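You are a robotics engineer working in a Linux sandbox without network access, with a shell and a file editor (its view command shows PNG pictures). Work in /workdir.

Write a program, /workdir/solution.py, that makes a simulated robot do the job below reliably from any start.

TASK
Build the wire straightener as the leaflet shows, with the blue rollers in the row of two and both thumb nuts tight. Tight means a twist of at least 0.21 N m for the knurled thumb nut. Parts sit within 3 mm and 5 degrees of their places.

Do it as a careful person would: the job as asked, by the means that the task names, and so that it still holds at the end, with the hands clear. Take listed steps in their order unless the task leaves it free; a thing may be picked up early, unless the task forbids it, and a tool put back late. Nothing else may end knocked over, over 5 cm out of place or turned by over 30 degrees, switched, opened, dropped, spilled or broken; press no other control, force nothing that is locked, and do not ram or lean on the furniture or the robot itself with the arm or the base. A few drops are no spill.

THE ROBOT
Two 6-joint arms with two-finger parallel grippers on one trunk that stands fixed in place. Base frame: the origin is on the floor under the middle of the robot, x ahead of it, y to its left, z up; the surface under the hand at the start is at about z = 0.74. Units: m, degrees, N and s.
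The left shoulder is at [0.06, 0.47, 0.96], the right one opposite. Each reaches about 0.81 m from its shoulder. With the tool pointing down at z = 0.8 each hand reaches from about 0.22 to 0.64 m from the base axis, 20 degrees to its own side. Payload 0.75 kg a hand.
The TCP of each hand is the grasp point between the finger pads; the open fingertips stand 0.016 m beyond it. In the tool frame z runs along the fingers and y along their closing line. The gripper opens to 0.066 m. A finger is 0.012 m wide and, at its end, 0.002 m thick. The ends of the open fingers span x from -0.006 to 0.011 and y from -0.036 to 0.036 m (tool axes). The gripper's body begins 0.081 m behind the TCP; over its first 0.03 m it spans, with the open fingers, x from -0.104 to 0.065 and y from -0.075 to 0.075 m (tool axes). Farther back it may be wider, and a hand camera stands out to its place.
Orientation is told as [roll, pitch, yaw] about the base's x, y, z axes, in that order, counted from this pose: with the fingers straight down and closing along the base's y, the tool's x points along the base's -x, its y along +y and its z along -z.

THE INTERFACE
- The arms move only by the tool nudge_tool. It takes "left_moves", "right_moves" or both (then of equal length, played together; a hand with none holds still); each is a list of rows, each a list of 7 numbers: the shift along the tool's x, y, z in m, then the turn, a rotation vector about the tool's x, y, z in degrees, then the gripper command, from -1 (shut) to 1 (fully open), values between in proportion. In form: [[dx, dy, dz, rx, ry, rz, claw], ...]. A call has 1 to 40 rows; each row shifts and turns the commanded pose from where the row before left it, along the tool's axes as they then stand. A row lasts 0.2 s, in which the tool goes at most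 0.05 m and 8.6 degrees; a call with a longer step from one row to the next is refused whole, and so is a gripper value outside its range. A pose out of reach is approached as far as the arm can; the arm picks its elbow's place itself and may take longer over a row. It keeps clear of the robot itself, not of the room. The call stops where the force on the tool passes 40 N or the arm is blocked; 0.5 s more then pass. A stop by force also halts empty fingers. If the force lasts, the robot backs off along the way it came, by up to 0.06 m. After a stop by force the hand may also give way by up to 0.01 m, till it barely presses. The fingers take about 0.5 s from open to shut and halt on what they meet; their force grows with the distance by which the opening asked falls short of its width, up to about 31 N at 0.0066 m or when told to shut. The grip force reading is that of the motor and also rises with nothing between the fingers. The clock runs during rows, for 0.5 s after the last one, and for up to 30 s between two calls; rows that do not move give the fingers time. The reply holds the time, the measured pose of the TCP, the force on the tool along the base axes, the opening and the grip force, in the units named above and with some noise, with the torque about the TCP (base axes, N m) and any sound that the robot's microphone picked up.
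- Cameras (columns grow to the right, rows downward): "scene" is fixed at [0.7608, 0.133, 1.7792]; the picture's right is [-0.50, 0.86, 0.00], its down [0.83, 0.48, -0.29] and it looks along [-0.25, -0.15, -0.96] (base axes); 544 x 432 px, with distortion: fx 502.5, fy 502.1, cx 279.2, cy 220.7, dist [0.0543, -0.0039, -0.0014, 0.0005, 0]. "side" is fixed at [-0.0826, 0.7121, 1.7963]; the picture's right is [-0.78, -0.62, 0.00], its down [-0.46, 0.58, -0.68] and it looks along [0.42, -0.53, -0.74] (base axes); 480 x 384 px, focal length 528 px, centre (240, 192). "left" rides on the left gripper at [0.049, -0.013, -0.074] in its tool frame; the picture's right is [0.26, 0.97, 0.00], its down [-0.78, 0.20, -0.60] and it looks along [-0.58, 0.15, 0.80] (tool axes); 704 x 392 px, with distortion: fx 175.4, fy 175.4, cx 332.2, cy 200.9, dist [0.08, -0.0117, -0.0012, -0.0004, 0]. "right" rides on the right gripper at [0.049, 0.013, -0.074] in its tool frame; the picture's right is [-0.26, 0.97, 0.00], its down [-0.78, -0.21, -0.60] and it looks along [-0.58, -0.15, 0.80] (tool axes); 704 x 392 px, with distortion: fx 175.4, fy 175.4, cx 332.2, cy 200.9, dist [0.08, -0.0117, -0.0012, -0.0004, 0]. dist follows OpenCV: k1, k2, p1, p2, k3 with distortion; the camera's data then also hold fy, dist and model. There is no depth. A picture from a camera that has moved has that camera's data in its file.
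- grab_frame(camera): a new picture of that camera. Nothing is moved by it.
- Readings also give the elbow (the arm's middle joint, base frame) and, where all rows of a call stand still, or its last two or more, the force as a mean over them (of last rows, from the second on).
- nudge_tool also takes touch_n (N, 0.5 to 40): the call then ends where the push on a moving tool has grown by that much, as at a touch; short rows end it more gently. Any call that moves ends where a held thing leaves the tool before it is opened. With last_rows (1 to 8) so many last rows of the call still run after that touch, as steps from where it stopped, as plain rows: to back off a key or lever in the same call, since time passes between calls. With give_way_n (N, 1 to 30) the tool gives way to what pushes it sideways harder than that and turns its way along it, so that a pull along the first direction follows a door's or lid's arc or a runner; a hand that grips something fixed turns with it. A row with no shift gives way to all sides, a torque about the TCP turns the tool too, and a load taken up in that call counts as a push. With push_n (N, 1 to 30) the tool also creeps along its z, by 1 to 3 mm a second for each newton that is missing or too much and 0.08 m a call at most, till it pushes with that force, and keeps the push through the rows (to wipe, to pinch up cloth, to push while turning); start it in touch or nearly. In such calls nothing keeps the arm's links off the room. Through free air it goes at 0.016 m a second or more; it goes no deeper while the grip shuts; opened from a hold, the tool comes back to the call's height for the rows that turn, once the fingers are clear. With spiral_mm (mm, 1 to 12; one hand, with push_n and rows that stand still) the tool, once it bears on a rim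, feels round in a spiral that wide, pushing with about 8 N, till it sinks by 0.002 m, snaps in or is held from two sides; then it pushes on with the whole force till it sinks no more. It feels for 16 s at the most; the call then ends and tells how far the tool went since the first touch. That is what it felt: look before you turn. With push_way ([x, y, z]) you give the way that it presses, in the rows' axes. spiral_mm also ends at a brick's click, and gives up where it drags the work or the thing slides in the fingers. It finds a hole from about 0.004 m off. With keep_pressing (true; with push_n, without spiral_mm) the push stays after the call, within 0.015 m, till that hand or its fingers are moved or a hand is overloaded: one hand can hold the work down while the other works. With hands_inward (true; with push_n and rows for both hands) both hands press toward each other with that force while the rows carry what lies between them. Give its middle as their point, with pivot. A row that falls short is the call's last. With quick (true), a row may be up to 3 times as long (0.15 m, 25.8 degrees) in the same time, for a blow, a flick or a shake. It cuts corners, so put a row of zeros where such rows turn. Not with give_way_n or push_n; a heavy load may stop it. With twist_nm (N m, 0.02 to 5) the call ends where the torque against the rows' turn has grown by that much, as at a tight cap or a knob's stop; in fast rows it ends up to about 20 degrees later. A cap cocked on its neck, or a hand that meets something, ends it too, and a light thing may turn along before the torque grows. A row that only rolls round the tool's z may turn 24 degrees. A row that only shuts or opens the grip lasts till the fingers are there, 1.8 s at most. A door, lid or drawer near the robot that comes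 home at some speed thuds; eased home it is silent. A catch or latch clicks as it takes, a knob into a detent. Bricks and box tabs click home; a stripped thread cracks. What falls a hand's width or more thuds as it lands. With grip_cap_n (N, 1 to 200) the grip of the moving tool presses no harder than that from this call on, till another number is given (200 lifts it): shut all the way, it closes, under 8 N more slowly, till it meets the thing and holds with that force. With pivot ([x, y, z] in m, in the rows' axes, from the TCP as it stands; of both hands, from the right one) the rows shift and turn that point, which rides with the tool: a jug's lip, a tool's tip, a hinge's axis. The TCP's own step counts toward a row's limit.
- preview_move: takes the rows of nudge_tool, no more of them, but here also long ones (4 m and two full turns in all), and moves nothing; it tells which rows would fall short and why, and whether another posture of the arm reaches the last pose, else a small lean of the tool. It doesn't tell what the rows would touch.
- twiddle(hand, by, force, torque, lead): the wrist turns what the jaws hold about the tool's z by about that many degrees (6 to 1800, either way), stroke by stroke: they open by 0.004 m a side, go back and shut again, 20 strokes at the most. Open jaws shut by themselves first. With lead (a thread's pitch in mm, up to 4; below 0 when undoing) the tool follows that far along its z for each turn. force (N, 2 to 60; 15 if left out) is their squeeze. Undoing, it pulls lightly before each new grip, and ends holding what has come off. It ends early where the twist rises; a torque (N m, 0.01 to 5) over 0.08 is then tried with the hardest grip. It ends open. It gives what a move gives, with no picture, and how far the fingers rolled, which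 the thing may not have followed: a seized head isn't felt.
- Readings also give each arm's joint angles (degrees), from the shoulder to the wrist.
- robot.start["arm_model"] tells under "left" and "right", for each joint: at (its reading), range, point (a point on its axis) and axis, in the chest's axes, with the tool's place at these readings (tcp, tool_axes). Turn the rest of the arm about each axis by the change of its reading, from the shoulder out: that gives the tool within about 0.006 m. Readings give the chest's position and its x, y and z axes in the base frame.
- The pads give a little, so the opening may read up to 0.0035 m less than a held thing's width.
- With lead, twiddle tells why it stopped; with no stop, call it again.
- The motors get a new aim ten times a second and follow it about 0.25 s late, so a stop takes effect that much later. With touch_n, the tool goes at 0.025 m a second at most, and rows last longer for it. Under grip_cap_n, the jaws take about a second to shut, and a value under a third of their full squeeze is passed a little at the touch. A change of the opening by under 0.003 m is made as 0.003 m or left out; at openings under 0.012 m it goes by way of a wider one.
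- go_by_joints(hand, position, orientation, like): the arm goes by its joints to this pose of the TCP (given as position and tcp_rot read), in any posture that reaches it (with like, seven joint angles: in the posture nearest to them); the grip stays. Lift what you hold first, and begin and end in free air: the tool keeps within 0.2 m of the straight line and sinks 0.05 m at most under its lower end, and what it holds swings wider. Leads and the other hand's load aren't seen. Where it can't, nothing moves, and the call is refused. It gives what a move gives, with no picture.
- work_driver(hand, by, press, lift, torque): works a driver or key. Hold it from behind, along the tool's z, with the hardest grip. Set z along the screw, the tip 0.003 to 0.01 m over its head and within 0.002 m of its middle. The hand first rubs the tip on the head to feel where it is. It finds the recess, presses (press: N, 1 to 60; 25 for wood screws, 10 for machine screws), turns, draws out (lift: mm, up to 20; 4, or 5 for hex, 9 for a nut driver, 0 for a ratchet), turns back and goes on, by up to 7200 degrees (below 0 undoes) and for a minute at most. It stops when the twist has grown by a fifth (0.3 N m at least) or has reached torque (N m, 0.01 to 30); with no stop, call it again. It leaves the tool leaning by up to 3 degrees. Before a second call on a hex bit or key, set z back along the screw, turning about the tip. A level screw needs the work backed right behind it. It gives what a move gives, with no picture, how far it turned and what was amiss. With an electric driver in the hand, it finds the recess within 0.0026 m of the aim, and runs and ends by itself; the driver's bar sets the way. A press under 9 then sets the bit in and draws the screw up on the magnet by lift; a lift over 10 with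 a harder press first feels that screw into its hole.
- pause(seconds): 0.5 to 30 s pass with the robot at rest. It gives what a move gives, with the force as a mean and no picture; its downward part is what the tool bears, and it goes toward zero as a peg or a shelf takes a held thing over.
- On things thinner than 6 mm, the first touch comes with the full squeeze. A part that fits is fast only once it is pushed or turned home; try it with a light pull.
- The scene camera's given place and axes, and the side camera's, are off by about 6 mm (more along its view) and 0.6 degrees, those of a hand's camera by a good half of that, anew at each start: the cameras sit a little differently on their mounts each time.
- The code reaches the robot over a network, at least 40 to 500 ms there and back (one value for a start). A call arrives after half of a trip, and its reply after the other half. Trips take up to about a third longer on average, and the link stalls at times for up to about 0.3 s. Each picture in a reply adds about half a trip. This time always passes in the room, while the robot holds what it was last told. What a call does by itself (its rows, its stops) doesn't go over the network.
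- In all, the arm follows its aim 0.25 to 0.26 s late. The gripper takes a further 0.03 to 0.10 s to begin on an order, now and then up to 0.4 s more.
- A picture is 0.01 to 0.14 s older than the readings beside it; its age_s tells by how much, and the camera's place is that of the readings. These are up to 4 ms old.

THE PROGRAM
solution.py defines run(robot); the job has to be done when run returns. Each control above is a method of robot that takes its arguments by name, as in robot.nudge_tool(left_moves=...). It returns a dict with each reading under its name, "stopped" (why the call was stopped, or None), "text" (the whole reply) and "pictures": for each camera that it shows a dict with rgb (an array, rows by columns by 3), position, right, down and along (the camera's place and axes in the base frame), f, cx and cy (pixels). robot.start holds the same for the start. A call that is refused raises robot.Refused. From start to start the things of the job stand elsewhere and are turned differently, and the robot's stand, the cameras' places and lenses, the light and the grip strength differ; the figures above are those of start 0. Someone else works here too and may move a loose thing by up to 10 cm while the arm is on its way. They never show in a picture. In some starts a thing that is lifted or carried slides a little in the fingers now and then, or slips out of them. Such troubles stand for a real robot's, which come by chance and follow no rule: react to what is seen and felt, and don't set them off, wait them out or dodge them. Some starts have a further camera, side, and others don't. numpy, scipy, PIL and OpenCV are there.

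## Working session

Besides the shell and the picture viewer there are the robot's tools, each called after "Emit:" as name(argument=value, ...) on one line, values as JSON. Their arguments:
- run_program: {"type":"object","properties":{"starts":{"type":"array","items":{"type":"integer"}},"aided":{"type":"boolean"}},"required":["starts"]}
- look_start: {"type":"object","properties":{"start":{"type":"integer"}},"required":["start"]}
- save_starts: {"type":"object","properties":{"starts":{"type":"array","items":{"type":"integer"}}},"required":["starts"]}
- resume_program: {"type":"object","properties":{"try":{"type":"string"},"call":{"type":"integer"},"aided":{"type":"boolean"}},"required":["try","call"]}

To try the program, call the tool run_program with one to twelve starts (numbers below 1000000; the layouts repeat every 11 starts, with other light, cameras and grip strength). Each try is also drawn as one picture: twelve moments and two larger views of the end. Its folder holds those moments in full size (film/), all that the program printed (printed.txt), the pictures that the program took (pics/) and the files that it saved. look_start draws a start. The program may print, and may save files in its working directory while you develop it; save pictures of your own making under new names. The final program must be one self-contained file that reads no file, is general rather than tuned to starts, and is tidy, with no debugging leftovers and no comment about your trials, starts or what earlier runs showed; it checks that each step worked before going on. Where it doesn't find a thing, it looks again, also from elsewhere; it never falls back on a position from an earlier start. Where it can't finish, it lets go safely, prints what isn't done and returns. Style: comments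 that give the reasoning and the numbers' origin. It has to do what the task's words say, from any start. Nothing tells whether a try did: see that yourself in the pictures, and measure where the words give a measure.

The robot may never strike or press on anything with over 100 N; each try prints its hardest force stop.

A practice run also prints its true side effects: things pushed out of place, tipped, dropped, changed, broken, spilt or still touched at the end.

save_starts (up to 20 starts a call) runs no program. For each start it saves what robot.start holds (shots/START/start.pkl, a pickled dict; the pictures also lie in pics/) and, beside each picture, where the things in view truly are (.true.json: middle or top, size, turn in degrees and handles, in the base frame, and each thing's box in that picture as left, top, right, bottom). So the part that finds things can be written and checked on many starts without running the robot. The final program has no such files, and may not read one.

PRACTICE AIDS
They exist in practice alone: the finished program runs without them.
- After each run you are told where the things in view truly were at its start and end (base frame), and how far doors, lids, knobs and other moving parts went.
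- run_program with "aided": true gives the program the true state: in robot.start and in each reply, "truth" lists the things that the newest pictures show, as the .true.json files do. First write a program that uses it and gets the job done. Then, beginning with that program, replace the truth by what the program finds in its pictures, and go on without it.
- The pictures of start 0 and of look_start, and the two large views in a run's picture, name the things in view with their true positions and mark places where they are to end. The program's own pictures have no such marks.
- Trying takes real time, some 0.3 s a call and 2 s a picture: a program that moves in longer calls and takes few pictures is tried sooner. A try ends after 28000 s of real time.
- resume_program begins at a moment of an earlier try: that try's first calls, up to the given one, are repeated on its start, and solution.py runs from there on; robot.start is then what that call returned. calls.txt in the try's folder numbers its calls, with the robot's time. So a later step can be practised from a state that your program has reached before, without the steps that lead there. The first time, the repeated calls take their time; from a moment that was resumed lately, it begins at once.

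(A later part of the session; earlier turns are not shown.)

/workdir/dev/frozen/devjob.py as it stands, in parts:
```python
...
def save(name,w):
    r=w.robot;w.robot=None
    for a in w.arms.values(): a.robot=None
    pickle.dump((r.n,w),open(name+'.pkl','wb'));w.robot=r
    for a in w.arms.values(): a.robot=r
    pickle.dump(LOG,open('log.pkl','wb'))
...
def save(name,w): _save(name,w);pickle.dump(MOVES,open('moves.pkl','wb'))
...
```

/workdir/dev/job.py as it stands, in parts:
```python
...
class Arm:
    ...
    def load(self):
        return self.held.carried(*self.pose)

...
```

View /workdir/runs/032_start99/film/11_4491s.png

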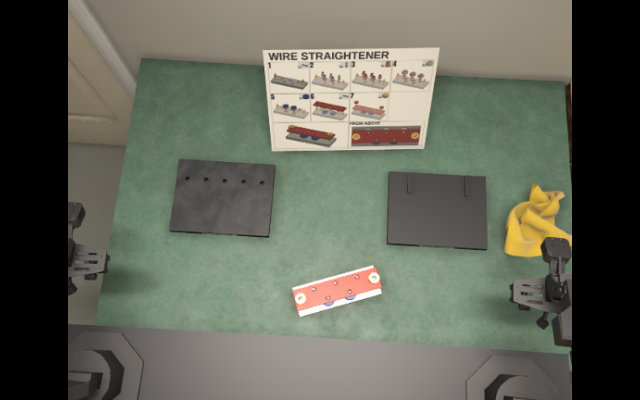

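```bash
cd /workdir; python3 - <<'E'
import glob,os,re
from PIL import Image, ImageDraw
for k,grp in enumerate([range(97,103),range(103,109)]):
    M=Image.new('RGB',(2*840,3*520))
    for i,s in enumerate(grp):
        d=f'runs/032_start{s}'
        fs=sorted(glob.glob(d+'/pics/*.png'),key=lambda p:int(os.path.basename(p).split('_')[0]))
        im=Image.open(fs[-1]).convert('RGB').crop((150,40,570,300)).resize((840,520),Image.LANCZOS)
        ImageDraw.Draw(im).text((5,5),f'{s} {os.path.basename(fs[-1])}',fill=(255,255,0))
        M.paste(im,((i%2)*840,(i//2)*520))
    M.save(f'v/final_last_{k}.png')
E
sed -n 1990,2335p solution.py
```

```text
# The leaflet's steps.
STEPS = [('axle', HOLES), ('bush', HOLES), ('white', HOLES[:3]), ('blue', HOLES[3:]), ('plate', np.zeros((1, 3))), ('nut', POSTS)]
# Side steps for feeling a part onto its place: a sunflower pattern out to 4.5 mm along the camera's
# line of sight, where a picture tells least, and to 2.5 mm across it.
SIDE_STEPS = np.sqrt(np.arange(16))[:, None] * heading(np.pi + 2.4 * np.arange(-1, 15)) * [0.00115, 0.00065, 0]
SWING = 140                             # degrees to each side that the wrist rolls when it turns a nut
PITCH = 0.00125                         # of the M8 studs
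TESTED = 0.23                           # N m: a tenth over the twist asked for; the pads slip from about 0.25 on


class Builder(Handler):
    """Goes through the leaflet's steps."""

    def __init__(self, robot):
        super().__init__(robot)
        self.to_tighten = []            # the fitted nuts that have yet to pass a twist test
        self.tested = []                # those that have passed one, and need no more running down
        self.in_hand = None             # the nut that the fingers stand round
        self.grip_cap = 28              # N; in a harder grip the whole base would turn before the pads slip on a nut
        self.to_look_at = []            # spots where something went wrong
        self.to_check = []              # seats that may not be as they are thought to be

    def open_places(self):
        """The places of the first unfinished step, the farthest from the hand first so that it never reaches over a part."""
        for kind, spots in STEPS:
            done = [part.p for part in self.fitted if part.kind == kind]
            places = [Thing(kind, spot + SEATS[kind][0] * EZ) for spot in spots if all(norm((p - spot)[:2]) > 0.01 for p in done)]
            if places:
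                shoulder = SHOULDER['left' if kind in ('axle', 'bush') else 'right']
                return sorted(places, key=lambda place: -norm(self.base.world(place.p) - shoulder))
        return []

    def build(self):
        most, idle = 0, 0
        while self.open_places() or self.to_tighten:
            try:
                self.next_move()
            except Miss as miss:
                self.to_look_at.append(miss.where)
                if not any(arm.held for arm in self.arms.values()):     # it may have dropped on a seat
                    self.to_check += self.places_near(miss.where, 0.025)
            most, idle = max(most, len(self.fitted)), 0 if len(self.fitted) > most else idle + 1
            if idle > 30:
                raise Trouble('30 moves in a row brought no further part into its place')

    def next_move(self):
        laden = [arm for arm in self.arms.values() if arm.held]
        if laden:
            self.put_aside(laden[0])
        elif not self.covered and all(part.kind != 'plate' for part in self.loose):
            self.search('plate')        # before all else, since it may lie on top of anything
        elif self.to_check:
            self.audit(self.to_check.pop())
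        elif self.to_look_at:
            self.look_around(self.to_look_at.pop(), 0.12)
        elif awkwardness(self.base.p, self.base.R[:, 0], self.left_needed).max() > 1:
            self.bring_base_near()
        elif self.to_tighten:
            self.screw_down(self.to_tighten[0])
        else:
            self.fit(self.open_places()[0])

    def finish(self):
        """Put down whatever is still held, take the hands away and tell what is left to do."""
        for arm in self.arms.values():
            try:
                if arm.held:
                    self.put_aside(arm)
                self.park(arm)
            except (Trouble, Miss, self.robot.Refused) as trouble:
                print(f'The {arm.side} hand was not cleared: {trouble}.')
        left = {kind: len(spots) - sum(part.kind == kind for part in self.fitted) for kind, spots in STEPS}
        undone = [f'fitting {count} x {NAME[kind]}' for kind, count in left.items() if count]
        undone += ['tightening a thumb nut'] * bool(self.to_tighten)
        print(f'Not done: {", ".join(undone)}.' if undone else 'The straightener is built and both thumb nuts are tight.')

    def places_near(self, p, within):
        return [place for place in self.open_places() if norm((self.base.world(place.p) - p)[:2]) < within]

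    def strays(self):
        """The loose parts that lie on the base."""
        return [part for part in self.loose if self.base.distance(np.r_[part.p[:2], 0.75]) < 0.01 and part.p[2] > DECK]

    def fit(self, place):
        """One move toward getting a part of that kind to its place."""
        # What has fallen on the base has to come off it first; but a nut on a post may be in its thread.
        strays = self.strays()
        if strays and strays[0].kind != place.kind:
            return self.clear_away(strays[0])
        if strays and place.kind == 'nut' and any(self.check_place(each) for each in self.places_near(strays[0].p, 0.008)):
            return
        parts = strays[:1] or [part for part in self.loose if part.kind == place.kind]
        if not parts:
            # One that was not seen on its seat may be there all the same.
            if not any(self.check_place(each) for each in self.open_places()):
                self.search(place.kind)
            return
        plan = self.take(parts, place.carried(self.base.p, self.base.R))
        if plan and plan.direct:
            self.insert(self.arms[plan.side], place)

    def peep(self, arm, p, R):
        """The side step from the tool pose p, R that lets the camera see past a held plate or nut."""
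        steps = {'plate': [(0, -0.055 * SIGN[arm.side], 0), (0, 0.075 * SIGN[arm.side], 0)],
                 'nut': [(-0.03, 0, 0), (-0.015, 0.025, 0), (-0.015, -0.025, 0)]}.get(arm.held.kind, [])
        steps = [R @ step * [1, 1, 0] for step in steps]
        return next((step for step in steps if reach_cost(arm.side, p + step, R, 0) < np.inf), np.zeros(3))

    def line_up(self, arm, place):
        """Hover by the place until one picture has both the held part and the base where they should be.

        Gives the seat and the tool's axes for it, or None if the base has gone.
        """
        above = (SEATS[place.kind][1][0] + 0.012) * EZ
        seat, load = place.carried(self.base.p, self.base.R), arm.load
        if norm(load.p - seat.p) < 0.016:
            # It hangs on a stud or an axle already and would jam there if it were lifted, so it is only swung into line.
            if place.kind == 'plate' and load.R[:, 0] @ seat.R[:, 0] > 0:
                return seat, rz(azimuth(seat.R[:, 0]) - azimuth(load.R[:, 0])) @ arm.pose[1]
            if place.kind in SYMMETRIC:
                return seat, turn_onto(load.R[:, 2], EZ) @ arm.pose[1]
        pose = self.seat_stance(arm.side, arm.held, seat, self.things())
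        if pose.cost == np.inf:
            raise Miss(f'the {NAME[place.kind]} lies badly in the fingers', seat.p)
        R = upright_over(arm.side, seat.p, -SWING) if place.kind == 'nut' else pose.R
        step = self.peep(arm, seat.p + above - R @ arm.held.p, R)
        self.travel(arm, seat.p + above + step - R @ arm.held.p, R)
        for _ in range(4):
            view = arm.look()
            clear = self.check_hold(arm, view)
            hidden = len(visible_edges(self.base, view, self.built + [arm.load])[0]) < 40
            base = self.sight(view, 'base') or (self.base if hidden else None)
            if not base:
                self.put_aside(arm)
                return self.find_base_again()
            if not clear or self.seat_stance(arm.side, arm.held, seat, self.things()).cost == np.inf:
                raise Miss(f'the {NAME[place.kind]} has slid in the fingers', seat.p)
            seat = place.carried(base.p, base.R)
            if place.kind == 'plate':
                R = seat.R @ arm.held.R.T
            elif place.kind != 'nut':
                R = turn_onto(R @ arm.held.R[:, 2], EZ) @ R
            if norm(arm.load.p - seat.p - above - step) < 0.008 and norm(turn_of(R @ arm.pose[1].T)) < rad(4):
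                break
            arm.line(seat.p + above + step - R @ arm.held.p, R, 0.008)
        if step.any():
            arm.line(seat.p + above - R @ arm.held.p, R, 0.012)
        return seat, R

    def press(self, arm, p, R, rim, depth=0.011):
        """Bring the held part exactly over p, 3 mm above the rim, and aim `depth` below that. Gives its height over p.

        On the rim the soft joints of an outstretched arm make 11 mm about 10 N: enough to slide in over a chamfer.
        """
        over = p + (rim + 0.003) * EZ - R @ arm.held.p
        arm.line(over, R, 0.005)
        arm.settle(over, R, 0.0007)
        arm.line(over - (0.003 + depth) * EZ, R, 0.003, touching=True)
        return arm.load.p[2] - p[2]

    def lower(self, arm, seat, R, tries):
        """Feel the part down past each rim, a step aside each time it stays on one."""
        line_of_sight = rz(azimuth(R @ (arm.held.p - MOUNT[arm.side][0])))
        for rim in SEATS[seat.kind][1]:
            heights = (self.press(arm, seat.p + line_of_sight @ step, R, rim) for step in SIDE_STEPS[:tries])
            if all(height > rim - 0.005 for height in itertools.chain([arm.load.p[2] - seat.p[2]], heights)):
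                arm.unload()            # lifted under a sideways strain, it could take the axle along
                return False
        over = arm.load.p[:2]
        for deeper in (0.003, 0.007, 0.011):
            arm.line(np.r_[over, seat.p[2] - deeper] - R @ arm.held.p, R, 0.004, touching=True)
            off = arm.load.p - seat.p
            if off[2] < 0.0015:
                break
        # A part on its pin drops the rest of the way; an axle that stays high and skids aside is not in its hole.
        return seat.kind != 'axle' or off[2] < 0.0025 or norm(off[:2]) < 0.004

    def insert(self, arm, place):
        for tries in (8, 16):
            lined_up = self.line_up(arm, place)
            if not lined_up:
                return
            if self.start_nut(arm, *lined_up) if place.kind == 'nut' else self.lower(arm, *lined_up, tries):
                break
        else:
            self.to_check.append(place)
            raise Miss(f'the {NAME[place.kind]} did not go on', lined_up[0].p)
        arm.let_go()
        p, R = arm.pose
        arm.line(p + 0.05 * EZ, R, 0.012)
        if not self.take_stock(arm, place):
            raise Miss(f'the {NAME[place.kind]} is not on its seat', lined_up[0].p)

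    def on_seat(self, place, base, views):
        """The part as the views have it on or over its seat in that base, with its score, and by how much it is too high."""
        seat, others = place.carried(base.p, base.R), [base] * (place.kind != 'axle')
        others += [part.carried(base.p, base.R) for part in self.fitted if norm(part.p - place.p) > 0]
        raised = [seat.raised(z) for z in np.arange(0, SEATS[place.kind][1][0] + 0.002, 0.002)]
        moves = np.pad(lattice(*[np.linspace(-0.001, 0.001, 3)] * 2).reshape(-1, 2), ((0, 0), (0, 4)))
        part = max(raised, key=lambda part: match(part, views, moves, 0.8, others, 29).max())
        part = part.nudged(fit_edges(part, views, spread(0.0006, 0.001, 1, 0.3), [2, 2], others).x)
        if place.kind in SYMMETRIC and len(views) > 1 and quality(part, views, others)[0] < 0.5:
            # A roller that falls on its axle may hang there cocked: by 30 degrees, 13 mm high and 4 mm to its low side.
            cocked = [seat.at(seat.p + 0.013 * EZ + 0.004 * heading(way), rz(way) @ ry(rad(30)))
                      for way in rad(np.arange(0, 360, 30))]
            part = max(cocked, key=lambda part: match(part, views, 2 * moves, 1.5, others).max())
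            part = part.nudged(fit_edges(part, views, spread(0.002, 0.002, 6, 6), [3, 3, 2, 2], others).x)
        return part.scored(quality(part, views, others)[0]), part.p[2] - seat.p[2]

    def inspect(self, arm, place, expected=True):
        """The part on or over that seat, or None, and by how much it is too high.

        It looks from three sides, unless the part is expected and looks well from where the hand is.
        """
        # Half way between how well the edges fit a part on the seat and one beside it; steel on the base shows least.
        enough = 0.43 if place.kind == 'axle' else 0.52
        view = arm.look()
        base = expected and self.sight(view, 'base')
        if base:
            part, high = self.on_seat(place, base, [view])
            if part.score > enough + 0.05 and (-0.0025 < high < 0.004 or place.kind == 'nut'):
                return part, high
        for lost in (False, True):
            if lost:
                self.find_base_again()
            views = self.look_from(arm, self.base.world(place.p), 0.15, (-35, 30, -40), (0, 35, 0), (35, 30, 40))
            if any([self.sight(view, 'base') for view in views]):
                break
        part, high = self.on_seat(place, self.base, [each.place(self.cal) for each in views or [view]])
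        return part if part.score > enough else None, high

    def take_stock(self, arm, place, expected=True):
        """Count a part as fitted if the pictures have it on that seat; stuck higher up, it is loose. Gives the part."""
        part, high = self.inspect(arm, place, expected)
        self.fitted = [other for other in self.fitted if norm(other.p - place.p) > 0]
        if part and (high < 0.004 or place.kind == 'nut'):
            self.fitted.append(place)
            self.loose = [other for other in self.loose if norm(other.p - part.p) > 0.008]
        elif part:
            part.score, part.sure = part.score + 1, True
            self.loose = [other for other in self.loose if norm(other.p - part.p) > 0.008] + [part]
        if place.kind == 'nut':
            # Drawing one end of the plate down may ease the other, so the first nut is tested again.
            self.to_tighten = [other for other in self.fitted[::-1] if other.kind == 'nut']
        return part

    def check_place(self, place):
        arm = self.nearest_arm(self.base.p)
        arm.open_to(0.066)
        return self.take_stock(arm, place, expected=False)

    def audit(self, place):
        """A seat that gave trouble may be taken already, or what belongs under it may be out of place."""
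        if not self.check_place(place) and not self.strays():
            for part in list(self.fitted):
                if part.kind in UNDER[place.kind] and (place.kind == 'plate' or norm((part.p - place.p)[:2]) < 0.01):
                    if not self.check_place(part) and part.kind == 'bush':
                        self.to_check.append(part)

    # ------------------------------------------------------------------------ the nuts

    def start_nut(self, arm, seat, R):
        """Press the nut on the stud's point and turn it, so that the thread has it when it is let go."""
        rim = SEATS['nut'][1][0]
        # Near its shoulder the arm is stiffer, by the square of the lever, and would push the nut up through the fingers.
        depth = 0.011 * min(norm((seat.p - SHOULDER[arm.side])[:2]) / 0.54, 1) ** 2
        for step in SIDE_STEPS[:6]:
            self.press(arm, seat.p + step, R, rim, depth)
            arm.roll(2 * SWING, 10, twist_nm=0.15)
            # The chamfers and that much of a turn let it down by over 3 mm.
            if arm.load.p[2] - seat.p[2] < rim - 0.0015:
                return True
            arm.roll(-SWING - arm.wrist, 15)
        return False

    def reach_for_nut(self, arm, place):
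        """Look at the nut on that seat and bring the open fingers round it. Gives it."""
        seat = place.carried(self.base.p, self.base.R)
        arm.open_to(WIDE)
        self.travel(arm, seat.p + 0.055 * EZ, upright_over(arm.side, seat.p, 0))
        nut, _ = self.inspect(arm, place)
        if not nut:
            self.to_check.append(place)
            raise Miss('the thumb nut did not stay on its post', seat.p)
        R = upright_over(arm.side, nut.p, 0)
        self.travel(arm, nut.p + 0.03 * EZ, R)
        arm.line(nut.p - R @ PAD, R, 0.008)
        return nut

    def stroke(self, arm, place, start, angle, step, **stop):
        """Grip the nut with the wrist at `start` degrees, turn it and let go. Tells whether `stop` ended the turn.

        The fingertips reach 2 mm past the knurl. It lies 2 mm off the wrist's axis toward the pads' middle,
        since a slipping hand rolls off it to the side that it began on.
        """
        nut, grasp = self.in_hand or self.reach_for_nut(arm, place), np.array([0.002, 0, 0.0135])
        arm.settle(nut.p - arm.pose[1] @ grasp, arm.pose[1], 0.004, 1)
        arm.roll(start - arm.wrist, 23)
        R = upright_over(arm.side, nut.p, start)
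        arm.line(nut.p - R @ grasp, R, 0.008)
        arm.settle(nut.p - R @ grasp, R, 0.001, 4)
        arm.grip(0, grip_cap_n=self.grip_cap)
        if abs(arm.gap - GRIP['nut'][0]) > 0.005:
            arm.grip(WIDE)
            raise Miss('the thumb nut was not between the fingers', nut.p)
        if arm.squeeze < 27:            # a weak gripper needs all that it has to pass the twist test
            self.grip_cap = 200
        began = arm.pose[0]
        reached = arm.roll(angle, step, **stop)
        # A hand that has strayed by 5 mm may have taken the base along, and has to look again.
        drop = np.clip(self.base.own(nut.p)[2] - place.p[2], 0, PITCH * (arm.wrist - start) / 360)
        self.in_hand = nut.raised(-drop) if norm(arm.pose[0] - began) < 0.005 else None
        arm.let_go(WIDE)
        return reached

    def screw_down(self, place):
        """Run the nut down in long strokes, then tighten it in short ones until the pads slip on it."""
        seat, self.in_hand = place.carried(self.base.p, self.base.R), None
        arm = min(self.arms.values(), key=lambda arm: (arm.side == 'left')
                  + reach_cost(arm.side, seat.p + 0.013 * EZ, upright_over(arm.side, seat.p, -SWING), 0.04))
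        # The 8 mm of thread take seven such strokes.
        for _ in range(0 if place in self.tested else 10):
            if self.stroke(arm, place, -SWING, 2 * SWING, 15, twist_nm=0.12):
                break
        # How much the pads hold depends on how they meet the knurl, so each stroke begins at another angle.
        starts = itertools.count(-60, 10)
        tight = any(self.stroke(arm, place, next(starts), 30, 2, twist_nm=TESTED) for _ in range(8))
        # A stop makes the wrist spring back a little: end on strokes without one.
        for _ in range(4):
            self.stroke(arm, place, next(starts), 35, 3)
        arm.line(arm.pose[0] + 0.045 * EZ, arm.pose[1], 0.012)
        nut, high = self.inspect(arm, place)
        if tight and nut and high < 0.004:
            self.to_tighten.remove(place)
            self.tested.append(place)


def run(robot):
    builder = Builder(robot)
    try:
        builder.survey()
        builder.build()
    except (Trouble, Miss, robot.Refused) as trouble:
        print(f'Stopped: {trouble}.')
    builder.finish()
```

View /workdir/v/final_last_0.png

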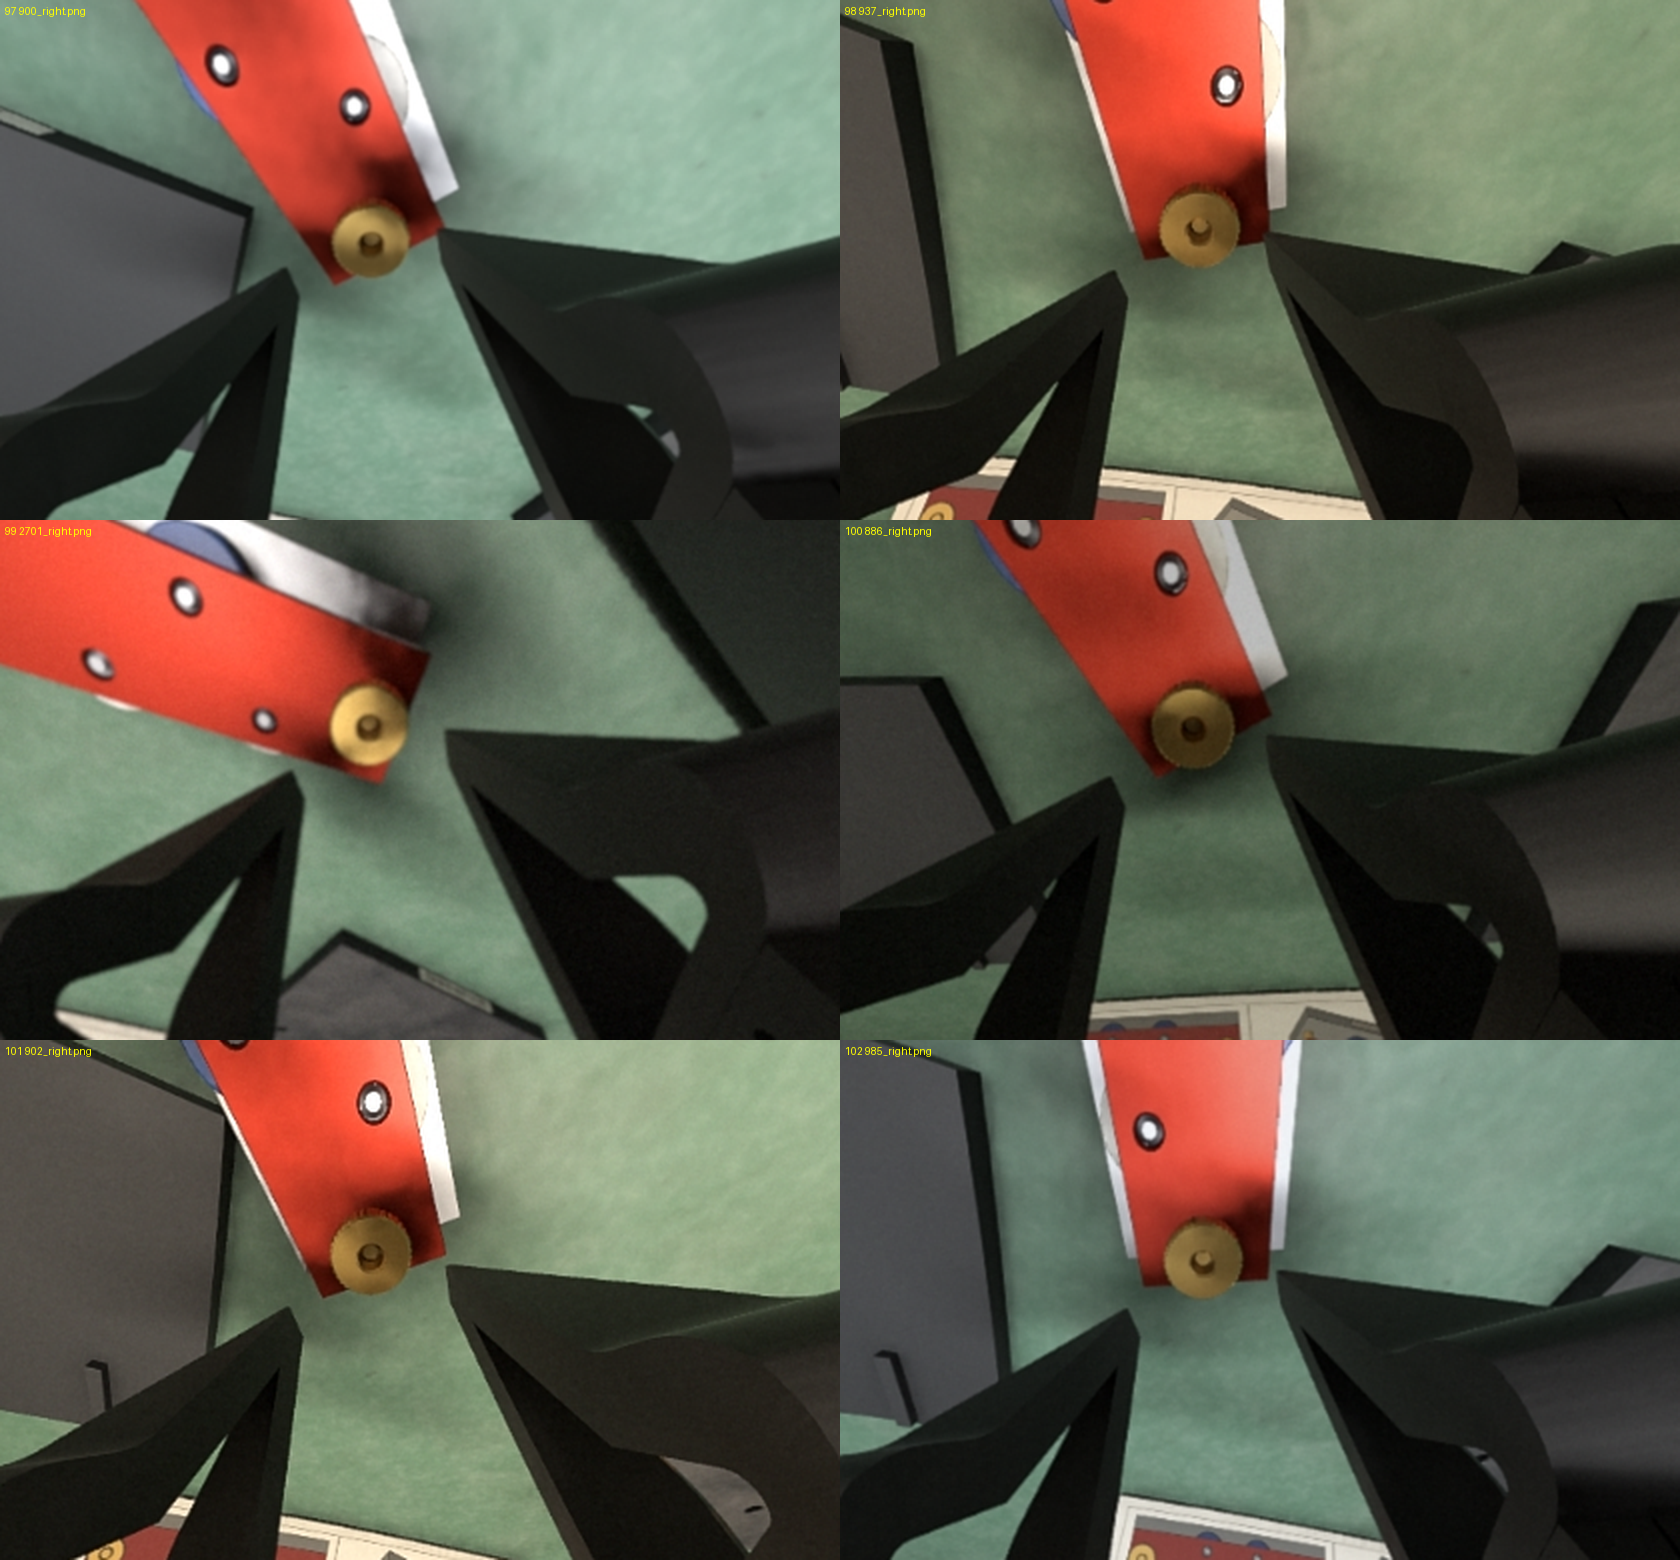

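View /workdir/v/final_last_1.png

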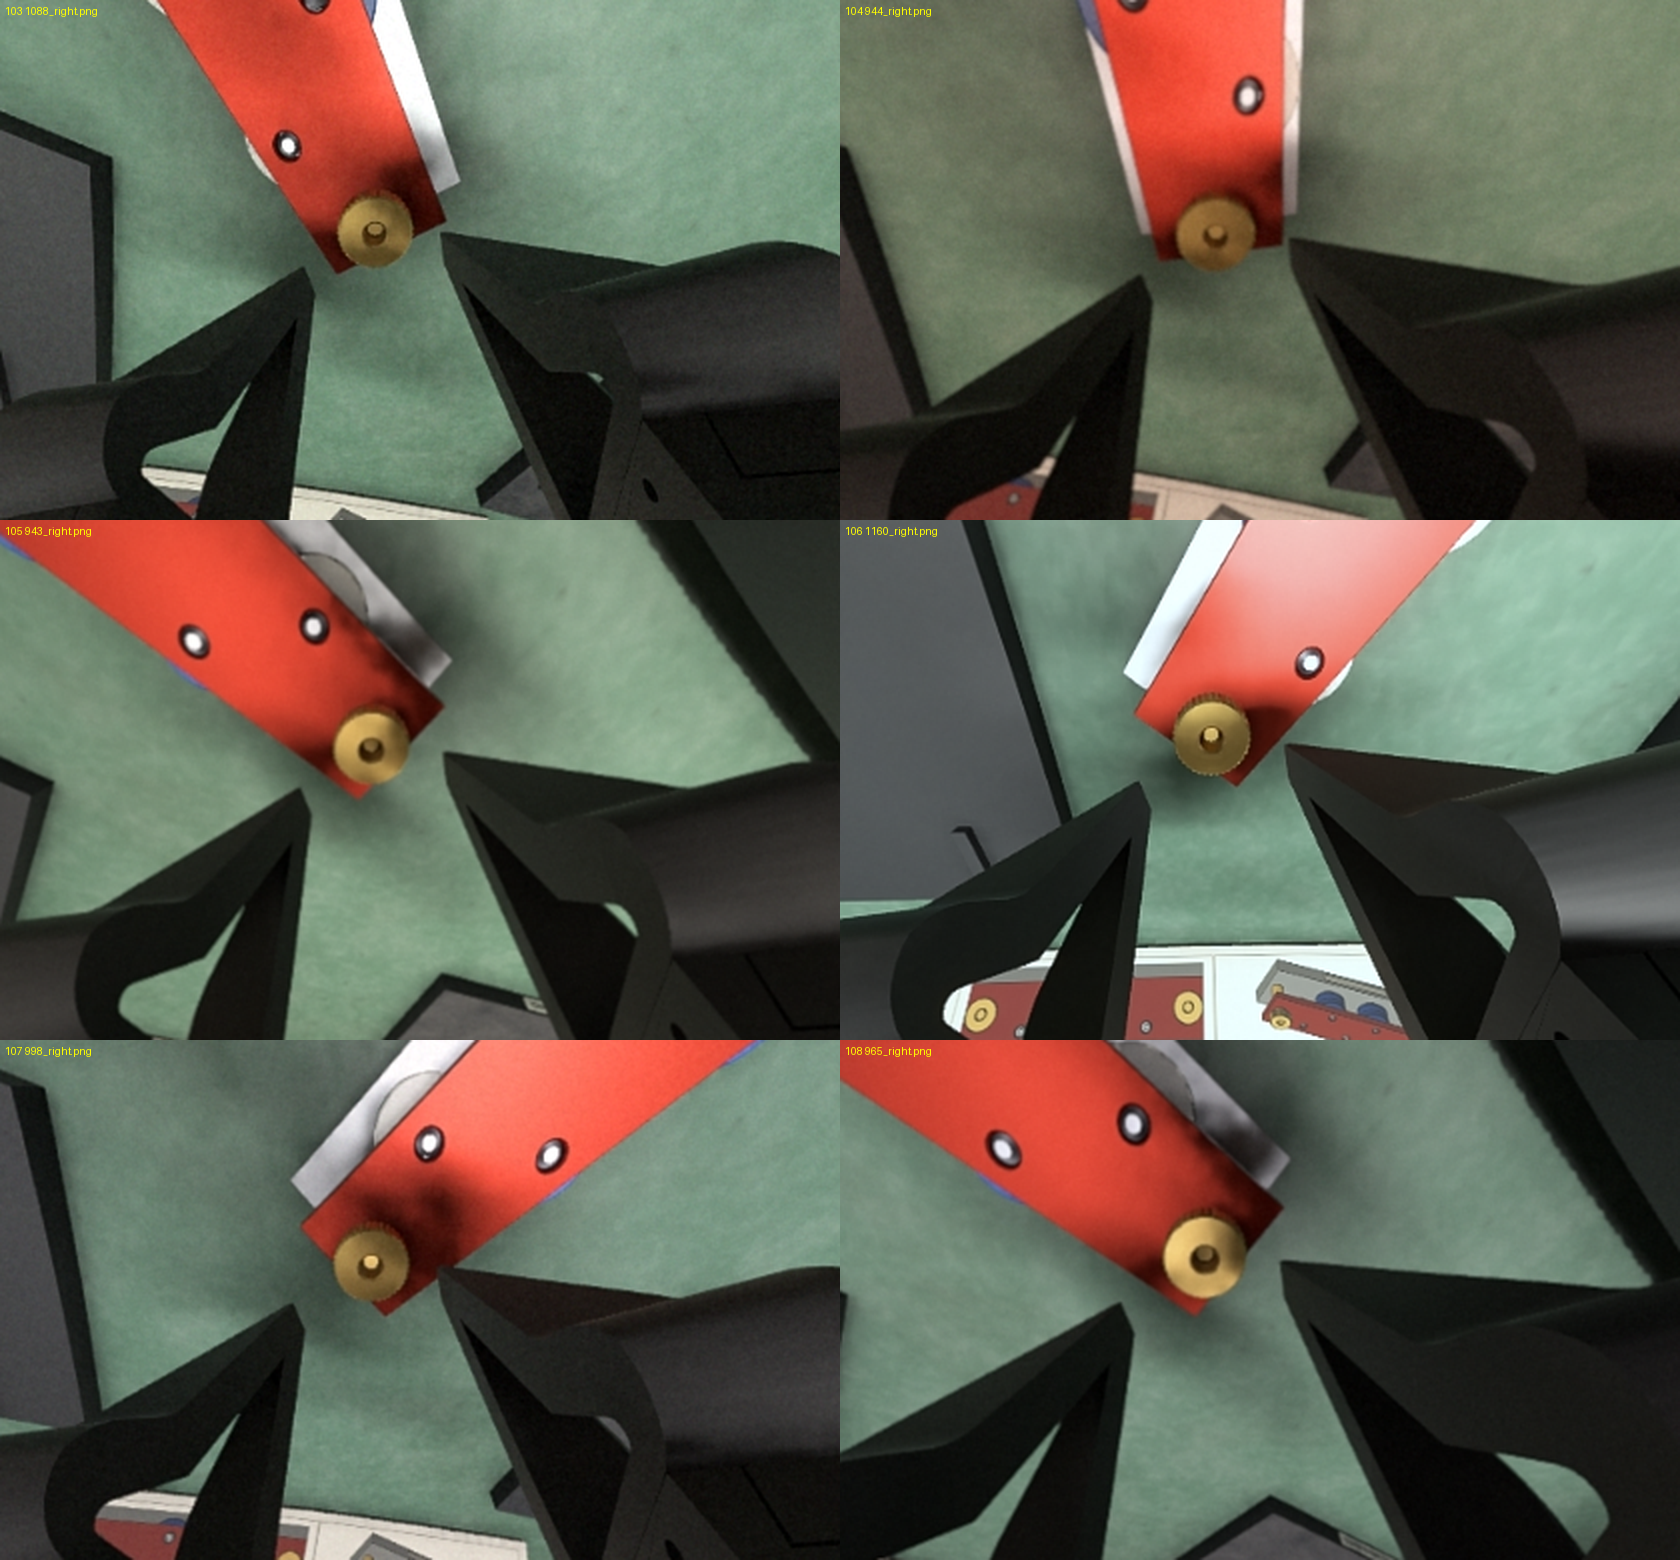

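```bash
cd /workdir; python3 - <<'E'
import glob,os,re,json
import numpy as np
from PIL import Image, ImageDraw
for s in range(97,109):
    d=f'runs/032_start{s}'
    fs=sorted(glob.glob(d+'/pics/*.png'),key=lambda p:int(os.path.basename(p).split('_')[0]))
    out=[]
    for f in fs[-9:]:
        j=json.load(open(f[:-4]+'.json'))
        out.append((os.path.basename(f).split('_')[0],np.round(j['position'],3).tolist()))
    print(s,out)
E
cat runs/032_start99/pics/2701_right.json | head -60
```

```text
97 [('643', [0.36, -0.061, 0.922]), ('739', [0.356, -0.048, 0.923]), ('741', [0.427, -0.244, 0.887]), ('750', [0.308, -0.192, 0.902]), ('761', [0.301, -0.134, 0.937]), ('763', [0.247, -0.214, 0.919]), ('854', [0.243, -0.202, 0.928]), ('856', [0.362, -0.063, 0.921]), ('900', [0.351, -0.052, 0.924])]
98 [('762', [0.408, -0.083, 0.926]), ('764', [0.435, -0.335, 0.89]), ('771', [0.306, -0.161, 0.899]), ('782', [0.297, -0.104, 0.938]), ('784', [0.245, -0.184, 0.924]), ('878', [0.246, -0.184, 0.924]), ('890', [0.241, -0.173, 0.932]), ('892', [0.41, -0.099, 0.926]), ('937', [0.408, -0.085, 0.927])]
99 [('2264', [0.292, -0.19, 0.924]), ('2410', [0.304, -0.12, 0.924]), ('2412', [0.292, -0.189, 0.924]), ('2566', [0.304, -0.12, 0.925]), ('2568', [0.292, -0.189, 0.924]), ('2582', [0.294, -0.189, 0.924]), ('2658', [0.289, -0.177, 0.926]), ('2661', [0.245, -0.026, 0.922]), ('2701', [0.236, -0.014, 0.928])]
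100 [('622', [0.408, -0.096, 0.928]), ('721', [0.408, -0.08, 0.927]), ('723', [0.435, -0.417, 0.889]), ('727', [0.305, -0.168, 0.901]), ('736', [0.296, -0.111, 0.938]), ('738', [0.247, -0.19, 0.924]), ('830', [0.241, -0.179, 0.929]), ('832', [0.409, -0.104, 0.925]), ('886', [0.407, -0.072, 0.928])]
101 [('631', [0.397, -0.061, 0.922]), ('735', [0.393, -0.048, 0.926]), ('737', [0.432, -0.301, 0.884]), ('742', [0.316, -0.159, 0.903]), ('753', [0.302, -0.106, 0.938]), ('755', [0.258, -0.188, 0.919]), ('853', [0.254, -0.177, 0.927]), ('855', [0.4, -0.062, 0.924]), ('902', [0.392, -0.05, 0.926])]
102 [('810', [0.413, -0.102, 0.926]), ('812', [0.42, -0.361, 0.886]), ('821', [0.3, -0.155, 0.898]), ('832', [0.288, -0.098, 0.94]), ('834', [0.24, -0.179, 0.921]), ('916', [0.24, -0.18, 0.923]), ('937', [0.234, -0.171, 0.929]), ('939', [0.412, -0.117, 0.924]), ('985', [0.409, -0.103, 0.928])]
103 [('928', [0.48, -0.302, 0.883]), ('930', [0.463, -0.349, 0.868]), ('932', [0.455, -0.286, 0.883]), ('938', [0.304, -0.197, 0.897]), ('949', [0.297, -0.141, 0.936]), ('952', [0.246, -0.216, 0.919]), ('1042', [0.244, -0.202, 0.926]), ('1044', [0.367, -0.072, 0.923]), ('1088', [0.362, -0.059, 0.922])]
104 [('672', [0.416, -0.113, 0.92]), ('774', [0.416, -0.1, 0.927]), ('776', [0.494, -0.46, 0.884]), ('780', [0.309, -0.173, 0.902]), ('791', [0.301, -0.115, 0.936]), ('793', [0.247, -0.194, 0.921]), ('894', [0.244, -0.181, 0.927]), ('896', [0.417, -0.114, 0.923]), ('944', [0.414, -0.1, 0.925])]
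105 [('680', [0.256, -0.013, 0.921]), ('785', [0.247, -0.001, 0.924]), ('787', [0.437, -0.347, 0.881]), ('792', [0.295, -0.168, 0.904]), ('804', [0.282, -0.115, 0.936]), ('806', [0.238, -0.194, 0.921]), ('895', [0.233, -0.183, 0.926]), ('897', [0.25, -0.012, 0.921]), ('943', [0.247, -0.002, 0.923])]
106 [('853', [0.323, 0.033, 0.932]), ('855', [0.318, -0.034, 0.926]), ('910', [0.311, -0.013, 0.931]), ('912', [0.459, -0.131, 0.926]), ('1014', [0.486, -0.068, 0.928]), ('1016', [0.459, -0.13, 0.928]), ('1104', [0.489, -0.07, 0.93]), ('1106', [0.46, -0.128, 0.929]), ('1160', [0.459, -0.109, 0.932])]
107 [('741', [0.396, -0.087, 0.922]), ('827', [0.392, -0.076, 0.929]), ('829', [0.43, -0.394, 0.886]), ('835', [0.3, 0.031, 0.899]), ('847', [0.278, 0.084, 0.942]), ('849', [0.246, -0.002, 0.924]), ('955', [0.238, 0.009, 0.927]), ('957', [0.397, -0.088, 0.92]), ('998', [0.392, -0.074, 0.928])]
108 [('790', [0.242, 0.011, 0.924]), ('792', [0.434, -0.278, 0.882]), ('798', [0.302, -0.162, 0.904]), ('808', [0.292, -0.106, 0.936]), ('810', [0.244, -0.184, 0.919]), ('907', [0.238, -0.171, 0.926]), ('909', [0.247, 0.001, 0.921]), ('934', [0.246, -0.002, 0.918]), ('965', [0.241, 0.01, 0.921])]
{"position": [0.2364, -0.0138, 0.9283], "right": [-0.6372, 0.7702, -0.0287], "down": [0.6241, 0.5375, 0.5672], "along": [0.4522, 0.3436, -0.823], "f": 175.4, "cx": 332.2, "cy": 200.9, "fy": 175.4, "dist": [0.08, -0.0117, -0.0012, -0.0004, 0], "model": "radial", "age_s": 0.052}
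```

```bash
cd /workdir; python3 - <<'E'
import glob,os,re,json
import numpy as np
from PIL import Image, ImageDraw
d='runs/032_start99'
fs=sorted(glob.glob(d+'/pics/*.png'),key=lambda p:int(os.path.basename(p).split('_')[0]))
fs=[f for f in fs if int(os.path.basename(f).split('_')[0])>690]
print(len(fs))
for f in fs:
    j=json.load(open(f[:-4]+'.json'))
    print(os.path.basename(f),np.round(j['position'],3).tolist(), j.get('time_s'))
E
```

```text
96
692_right.png [0.312, -0.118, 0.924] None
694_right.png [0.43, -0.436, 0.88] None
698_right.png [0.299, 0.016, 0.897] None
708_right.png [0.276, 0.07, 0.931] None
711_right.png [0.216, -0.024, 0.922] None
713_right.png [0.251, -0.042, 0.927] None
715_right.png [0.288, -0.057, 0.921] None
716_right.png [0.288, -0.057, 0.921] None
718_right.png [0.215, -0.024, 0.921] None
720_right.png [0.25, -0.042, 0.928] None
722_right.png [0.288, -0.056, 0.922] None
725_left.png [0.266, 0.023, 0.93] None
727_left.png [0.328, 0.047, 0.929] None
729_left.png [0.303, 0.086, 0.931] None
731_left.png [0.252, 0.084, 0.932] None
733_left.png [0.252, 0.024, 0.932] None
735_left.png [0.243, -0.015, 0.93] None
737_left.png [0.294, -0.015, 0.93] None
738_right.png [0.227, -0.455, 1.062] None
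741_right.png [0.215, -0.023, 0.923] None
743_right.png [0.252, -0.043, 0.928] None
745_right.png [0.289, -0.057, 0.922] None
748_left.png [0.29, 0.037, 0.931] None
754_left.png [0.274, 0.004, 0.905] None
763_left.png [0.313, 0.013, 0.938] None
766_right.png [0.246, -0.024, 0.925] None
850_right.png [0.237, -0.014, 0.926] None
852_right.png [0.43, -0.33, 0.882] None
857_right.png [0.357, -0.168, 0.897] None
865_right.png [0.35, -0.107, 0.934] None
867_right.png [0.266, -0.179, 0.924] None
869_right.png [0.291, -0.208, 0.928] None
871_right.png [0.324, -0.234, 0.92] None
872_right.png [0.324, -0.234, 0.92] None
874_right.png [0.265, -0.18, 0.924] None
876_right.png [0.291, -0.209, 0.928] None
878_right.png [0.323, -0.232, 0.92] None
880_right.png [0.334, -0.161, 0.931] None
882_right.png [0.406, -0.164, 0.932] None
884_right.png [0.369, -0.098, 0.932] None
886_right.png [0.299, -0.098, 0.931] None
888_right.png [0.264, -0.161, 0.932] None
890_right.png [0.298, -0.225, 0.931] None
892_right.png [0.368, -0.226, 0.93] None
894_right.png [0.245, -0.023, 0.924] None
932_right.png [0.235, -0.015, 0.928] None
934_right.png [0.324, -0.168, 0.93] None
942_right.png [0.357, -0.168, 0.899] None
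953_right.png [0.35, -0.11, 0.934] None
955_right.png [0.265, -0.181, 0.923] None
957_right.png [0.291, -0.21, 0.928] None
960_right.png [0.323, -0.233, 0.921] None
961_right.png [0.323, -0.233, 0.921] None
963_right.png [0.264, -0.182, 0.923] None
965_right.png [0.291, -0.209, 0.928] None
967_right.png [0.324, -0.234, 0.92] None
969_right.png [0.335, -0.163, 0.931] None
971_right.png [0.406, -0.164, 0.933] None
973_right.png [0.368, -0.1, 0.934] None
975_right.png [0.299, -0.1, 0.932] None
977_right.png [0.263, -0.162, 0.931] None
979_right.png [0.298, -0.225, 0.931] None
981_right.png [0.368, -0.226, 0.932] None
983_right.png [0.245, -0.025, 0.927] None
1024_right.png [0.237, -0.013, 0.926] None
1027_right.png [0.331, -0.121, 0.932] None
1031_right.png [0.357, -0.168, 0.9] None
1040_right.png [0.347, -0.108, 0.93] None
1042_right.png [0.292, -0.192, 0.92] None
1044_right.png [0.265, -0.181, 0.923] None
1046_right.png [0.291, -0.21, 0.928] None
1048_right.png [0.322, -0.233, 0.92] None
1203_right.png [0.302, -0.12, 0.926] None
1205_right.png [0.291, -0.19, 0.921] None
1352_right.png [0.302, -0.121, 0.926] None
1354_right.png [0.292, -0.19, 0.921] None
1505_right.png [0.303, -0.12, 0.924] None
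1507_right.png [0.292, -0.19, 0.924] None
1659_right.png [0.303, -0.119, 0.924] None
1661_right.png [0.292, -0.191, 0.923] None
1807_right.png [0.303, -0.12, 0.925] None
1809_right.png [0.292, -0.189, 0.921] None
1960_right.png [0.304, -0.119, 0.925] None
1962_right.png [0.292, -0.19, 0.923] None
2109_right.png [0.303, -0.121, 0.926] None
2111_right.png [0.292, -0.189, 0.922] None
2262_right.png [0.305, -0.118, 0.926] None
2264_right.png [0.292, -0.19, 0.924] None
2410_right.png [0.304, -0.12, 0.924] None
2412_right.png [0.292, -0.189, 0.924] None
2566_right.png [0.304, -0.12, 0.925] None
2568_right.png [0.292, -0.189, 0.924] None
2582_right.png [0.294, -0.189, 0.924] None
2658_right.png [0.289, -0.177, 0.926] None
2661_right.png [0.245, -0.026, 0.922] None
2701_right.png [0.236, -0.014, 0.928] None
```

```bash
cd /workdir; python3 - <<'E'
import glob,os,re,json
import numpy as np
from PIL import Image, ImageDraw
d='runs/032_start99/pics/'
names=['694_right','698_right','708_right','711_right','713_right','737_left','748_left','766_right','850_right','857_right','865_right','867_right','869_right','934_right','942_right','953_right','955_right','1031_right','1040_right','1042_right','1046_right','1205_right','2412_right','2568_right','2582_right','2658_right','2661_right','2701_right']
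W,H=420,300
M=Image.new('RGB',(4*W,7*H))
for i,n in enumerate(names):
    im=Image.open(d+n+'.png').convert('RGB').crop((190,60,470,260)).resize((W,H),Image.LANCZOS)
    ImageDraw.Draw(im).text((5,5),n,fill=(255,255,0))
    M.paste(im,((i%4)*W,(i//4)*H))
M.crop((0,0,4*W,4*H)).save('v/final_99a.png'); M.crop((0,4*H,4*W,7*H)).save('v/final_99b.png')
other={97:854,98:890,99:2658,100:830,101:853,102:937,103:1042,104:894,105:895,106:910,107:955,108:907}
M=Image.new('RGB',(4*W,3*H))
for i,(s,n) in enumerate(other.items()):
    im=Image.open(f'runs/032_start{s}/pics/{n}_right.png').convert('RGB').crop((220,60,450,224)).resize((W,H),Image.LANCZOS)
    ImageDraw.Draw(im).text((5,5),f'{s} {n}',fill=(255,255,0))
    M.paste(im,((i%4)*W,(i//4)*H))
M.save('v/final_other.png')
E
```

```text
(no output)
```

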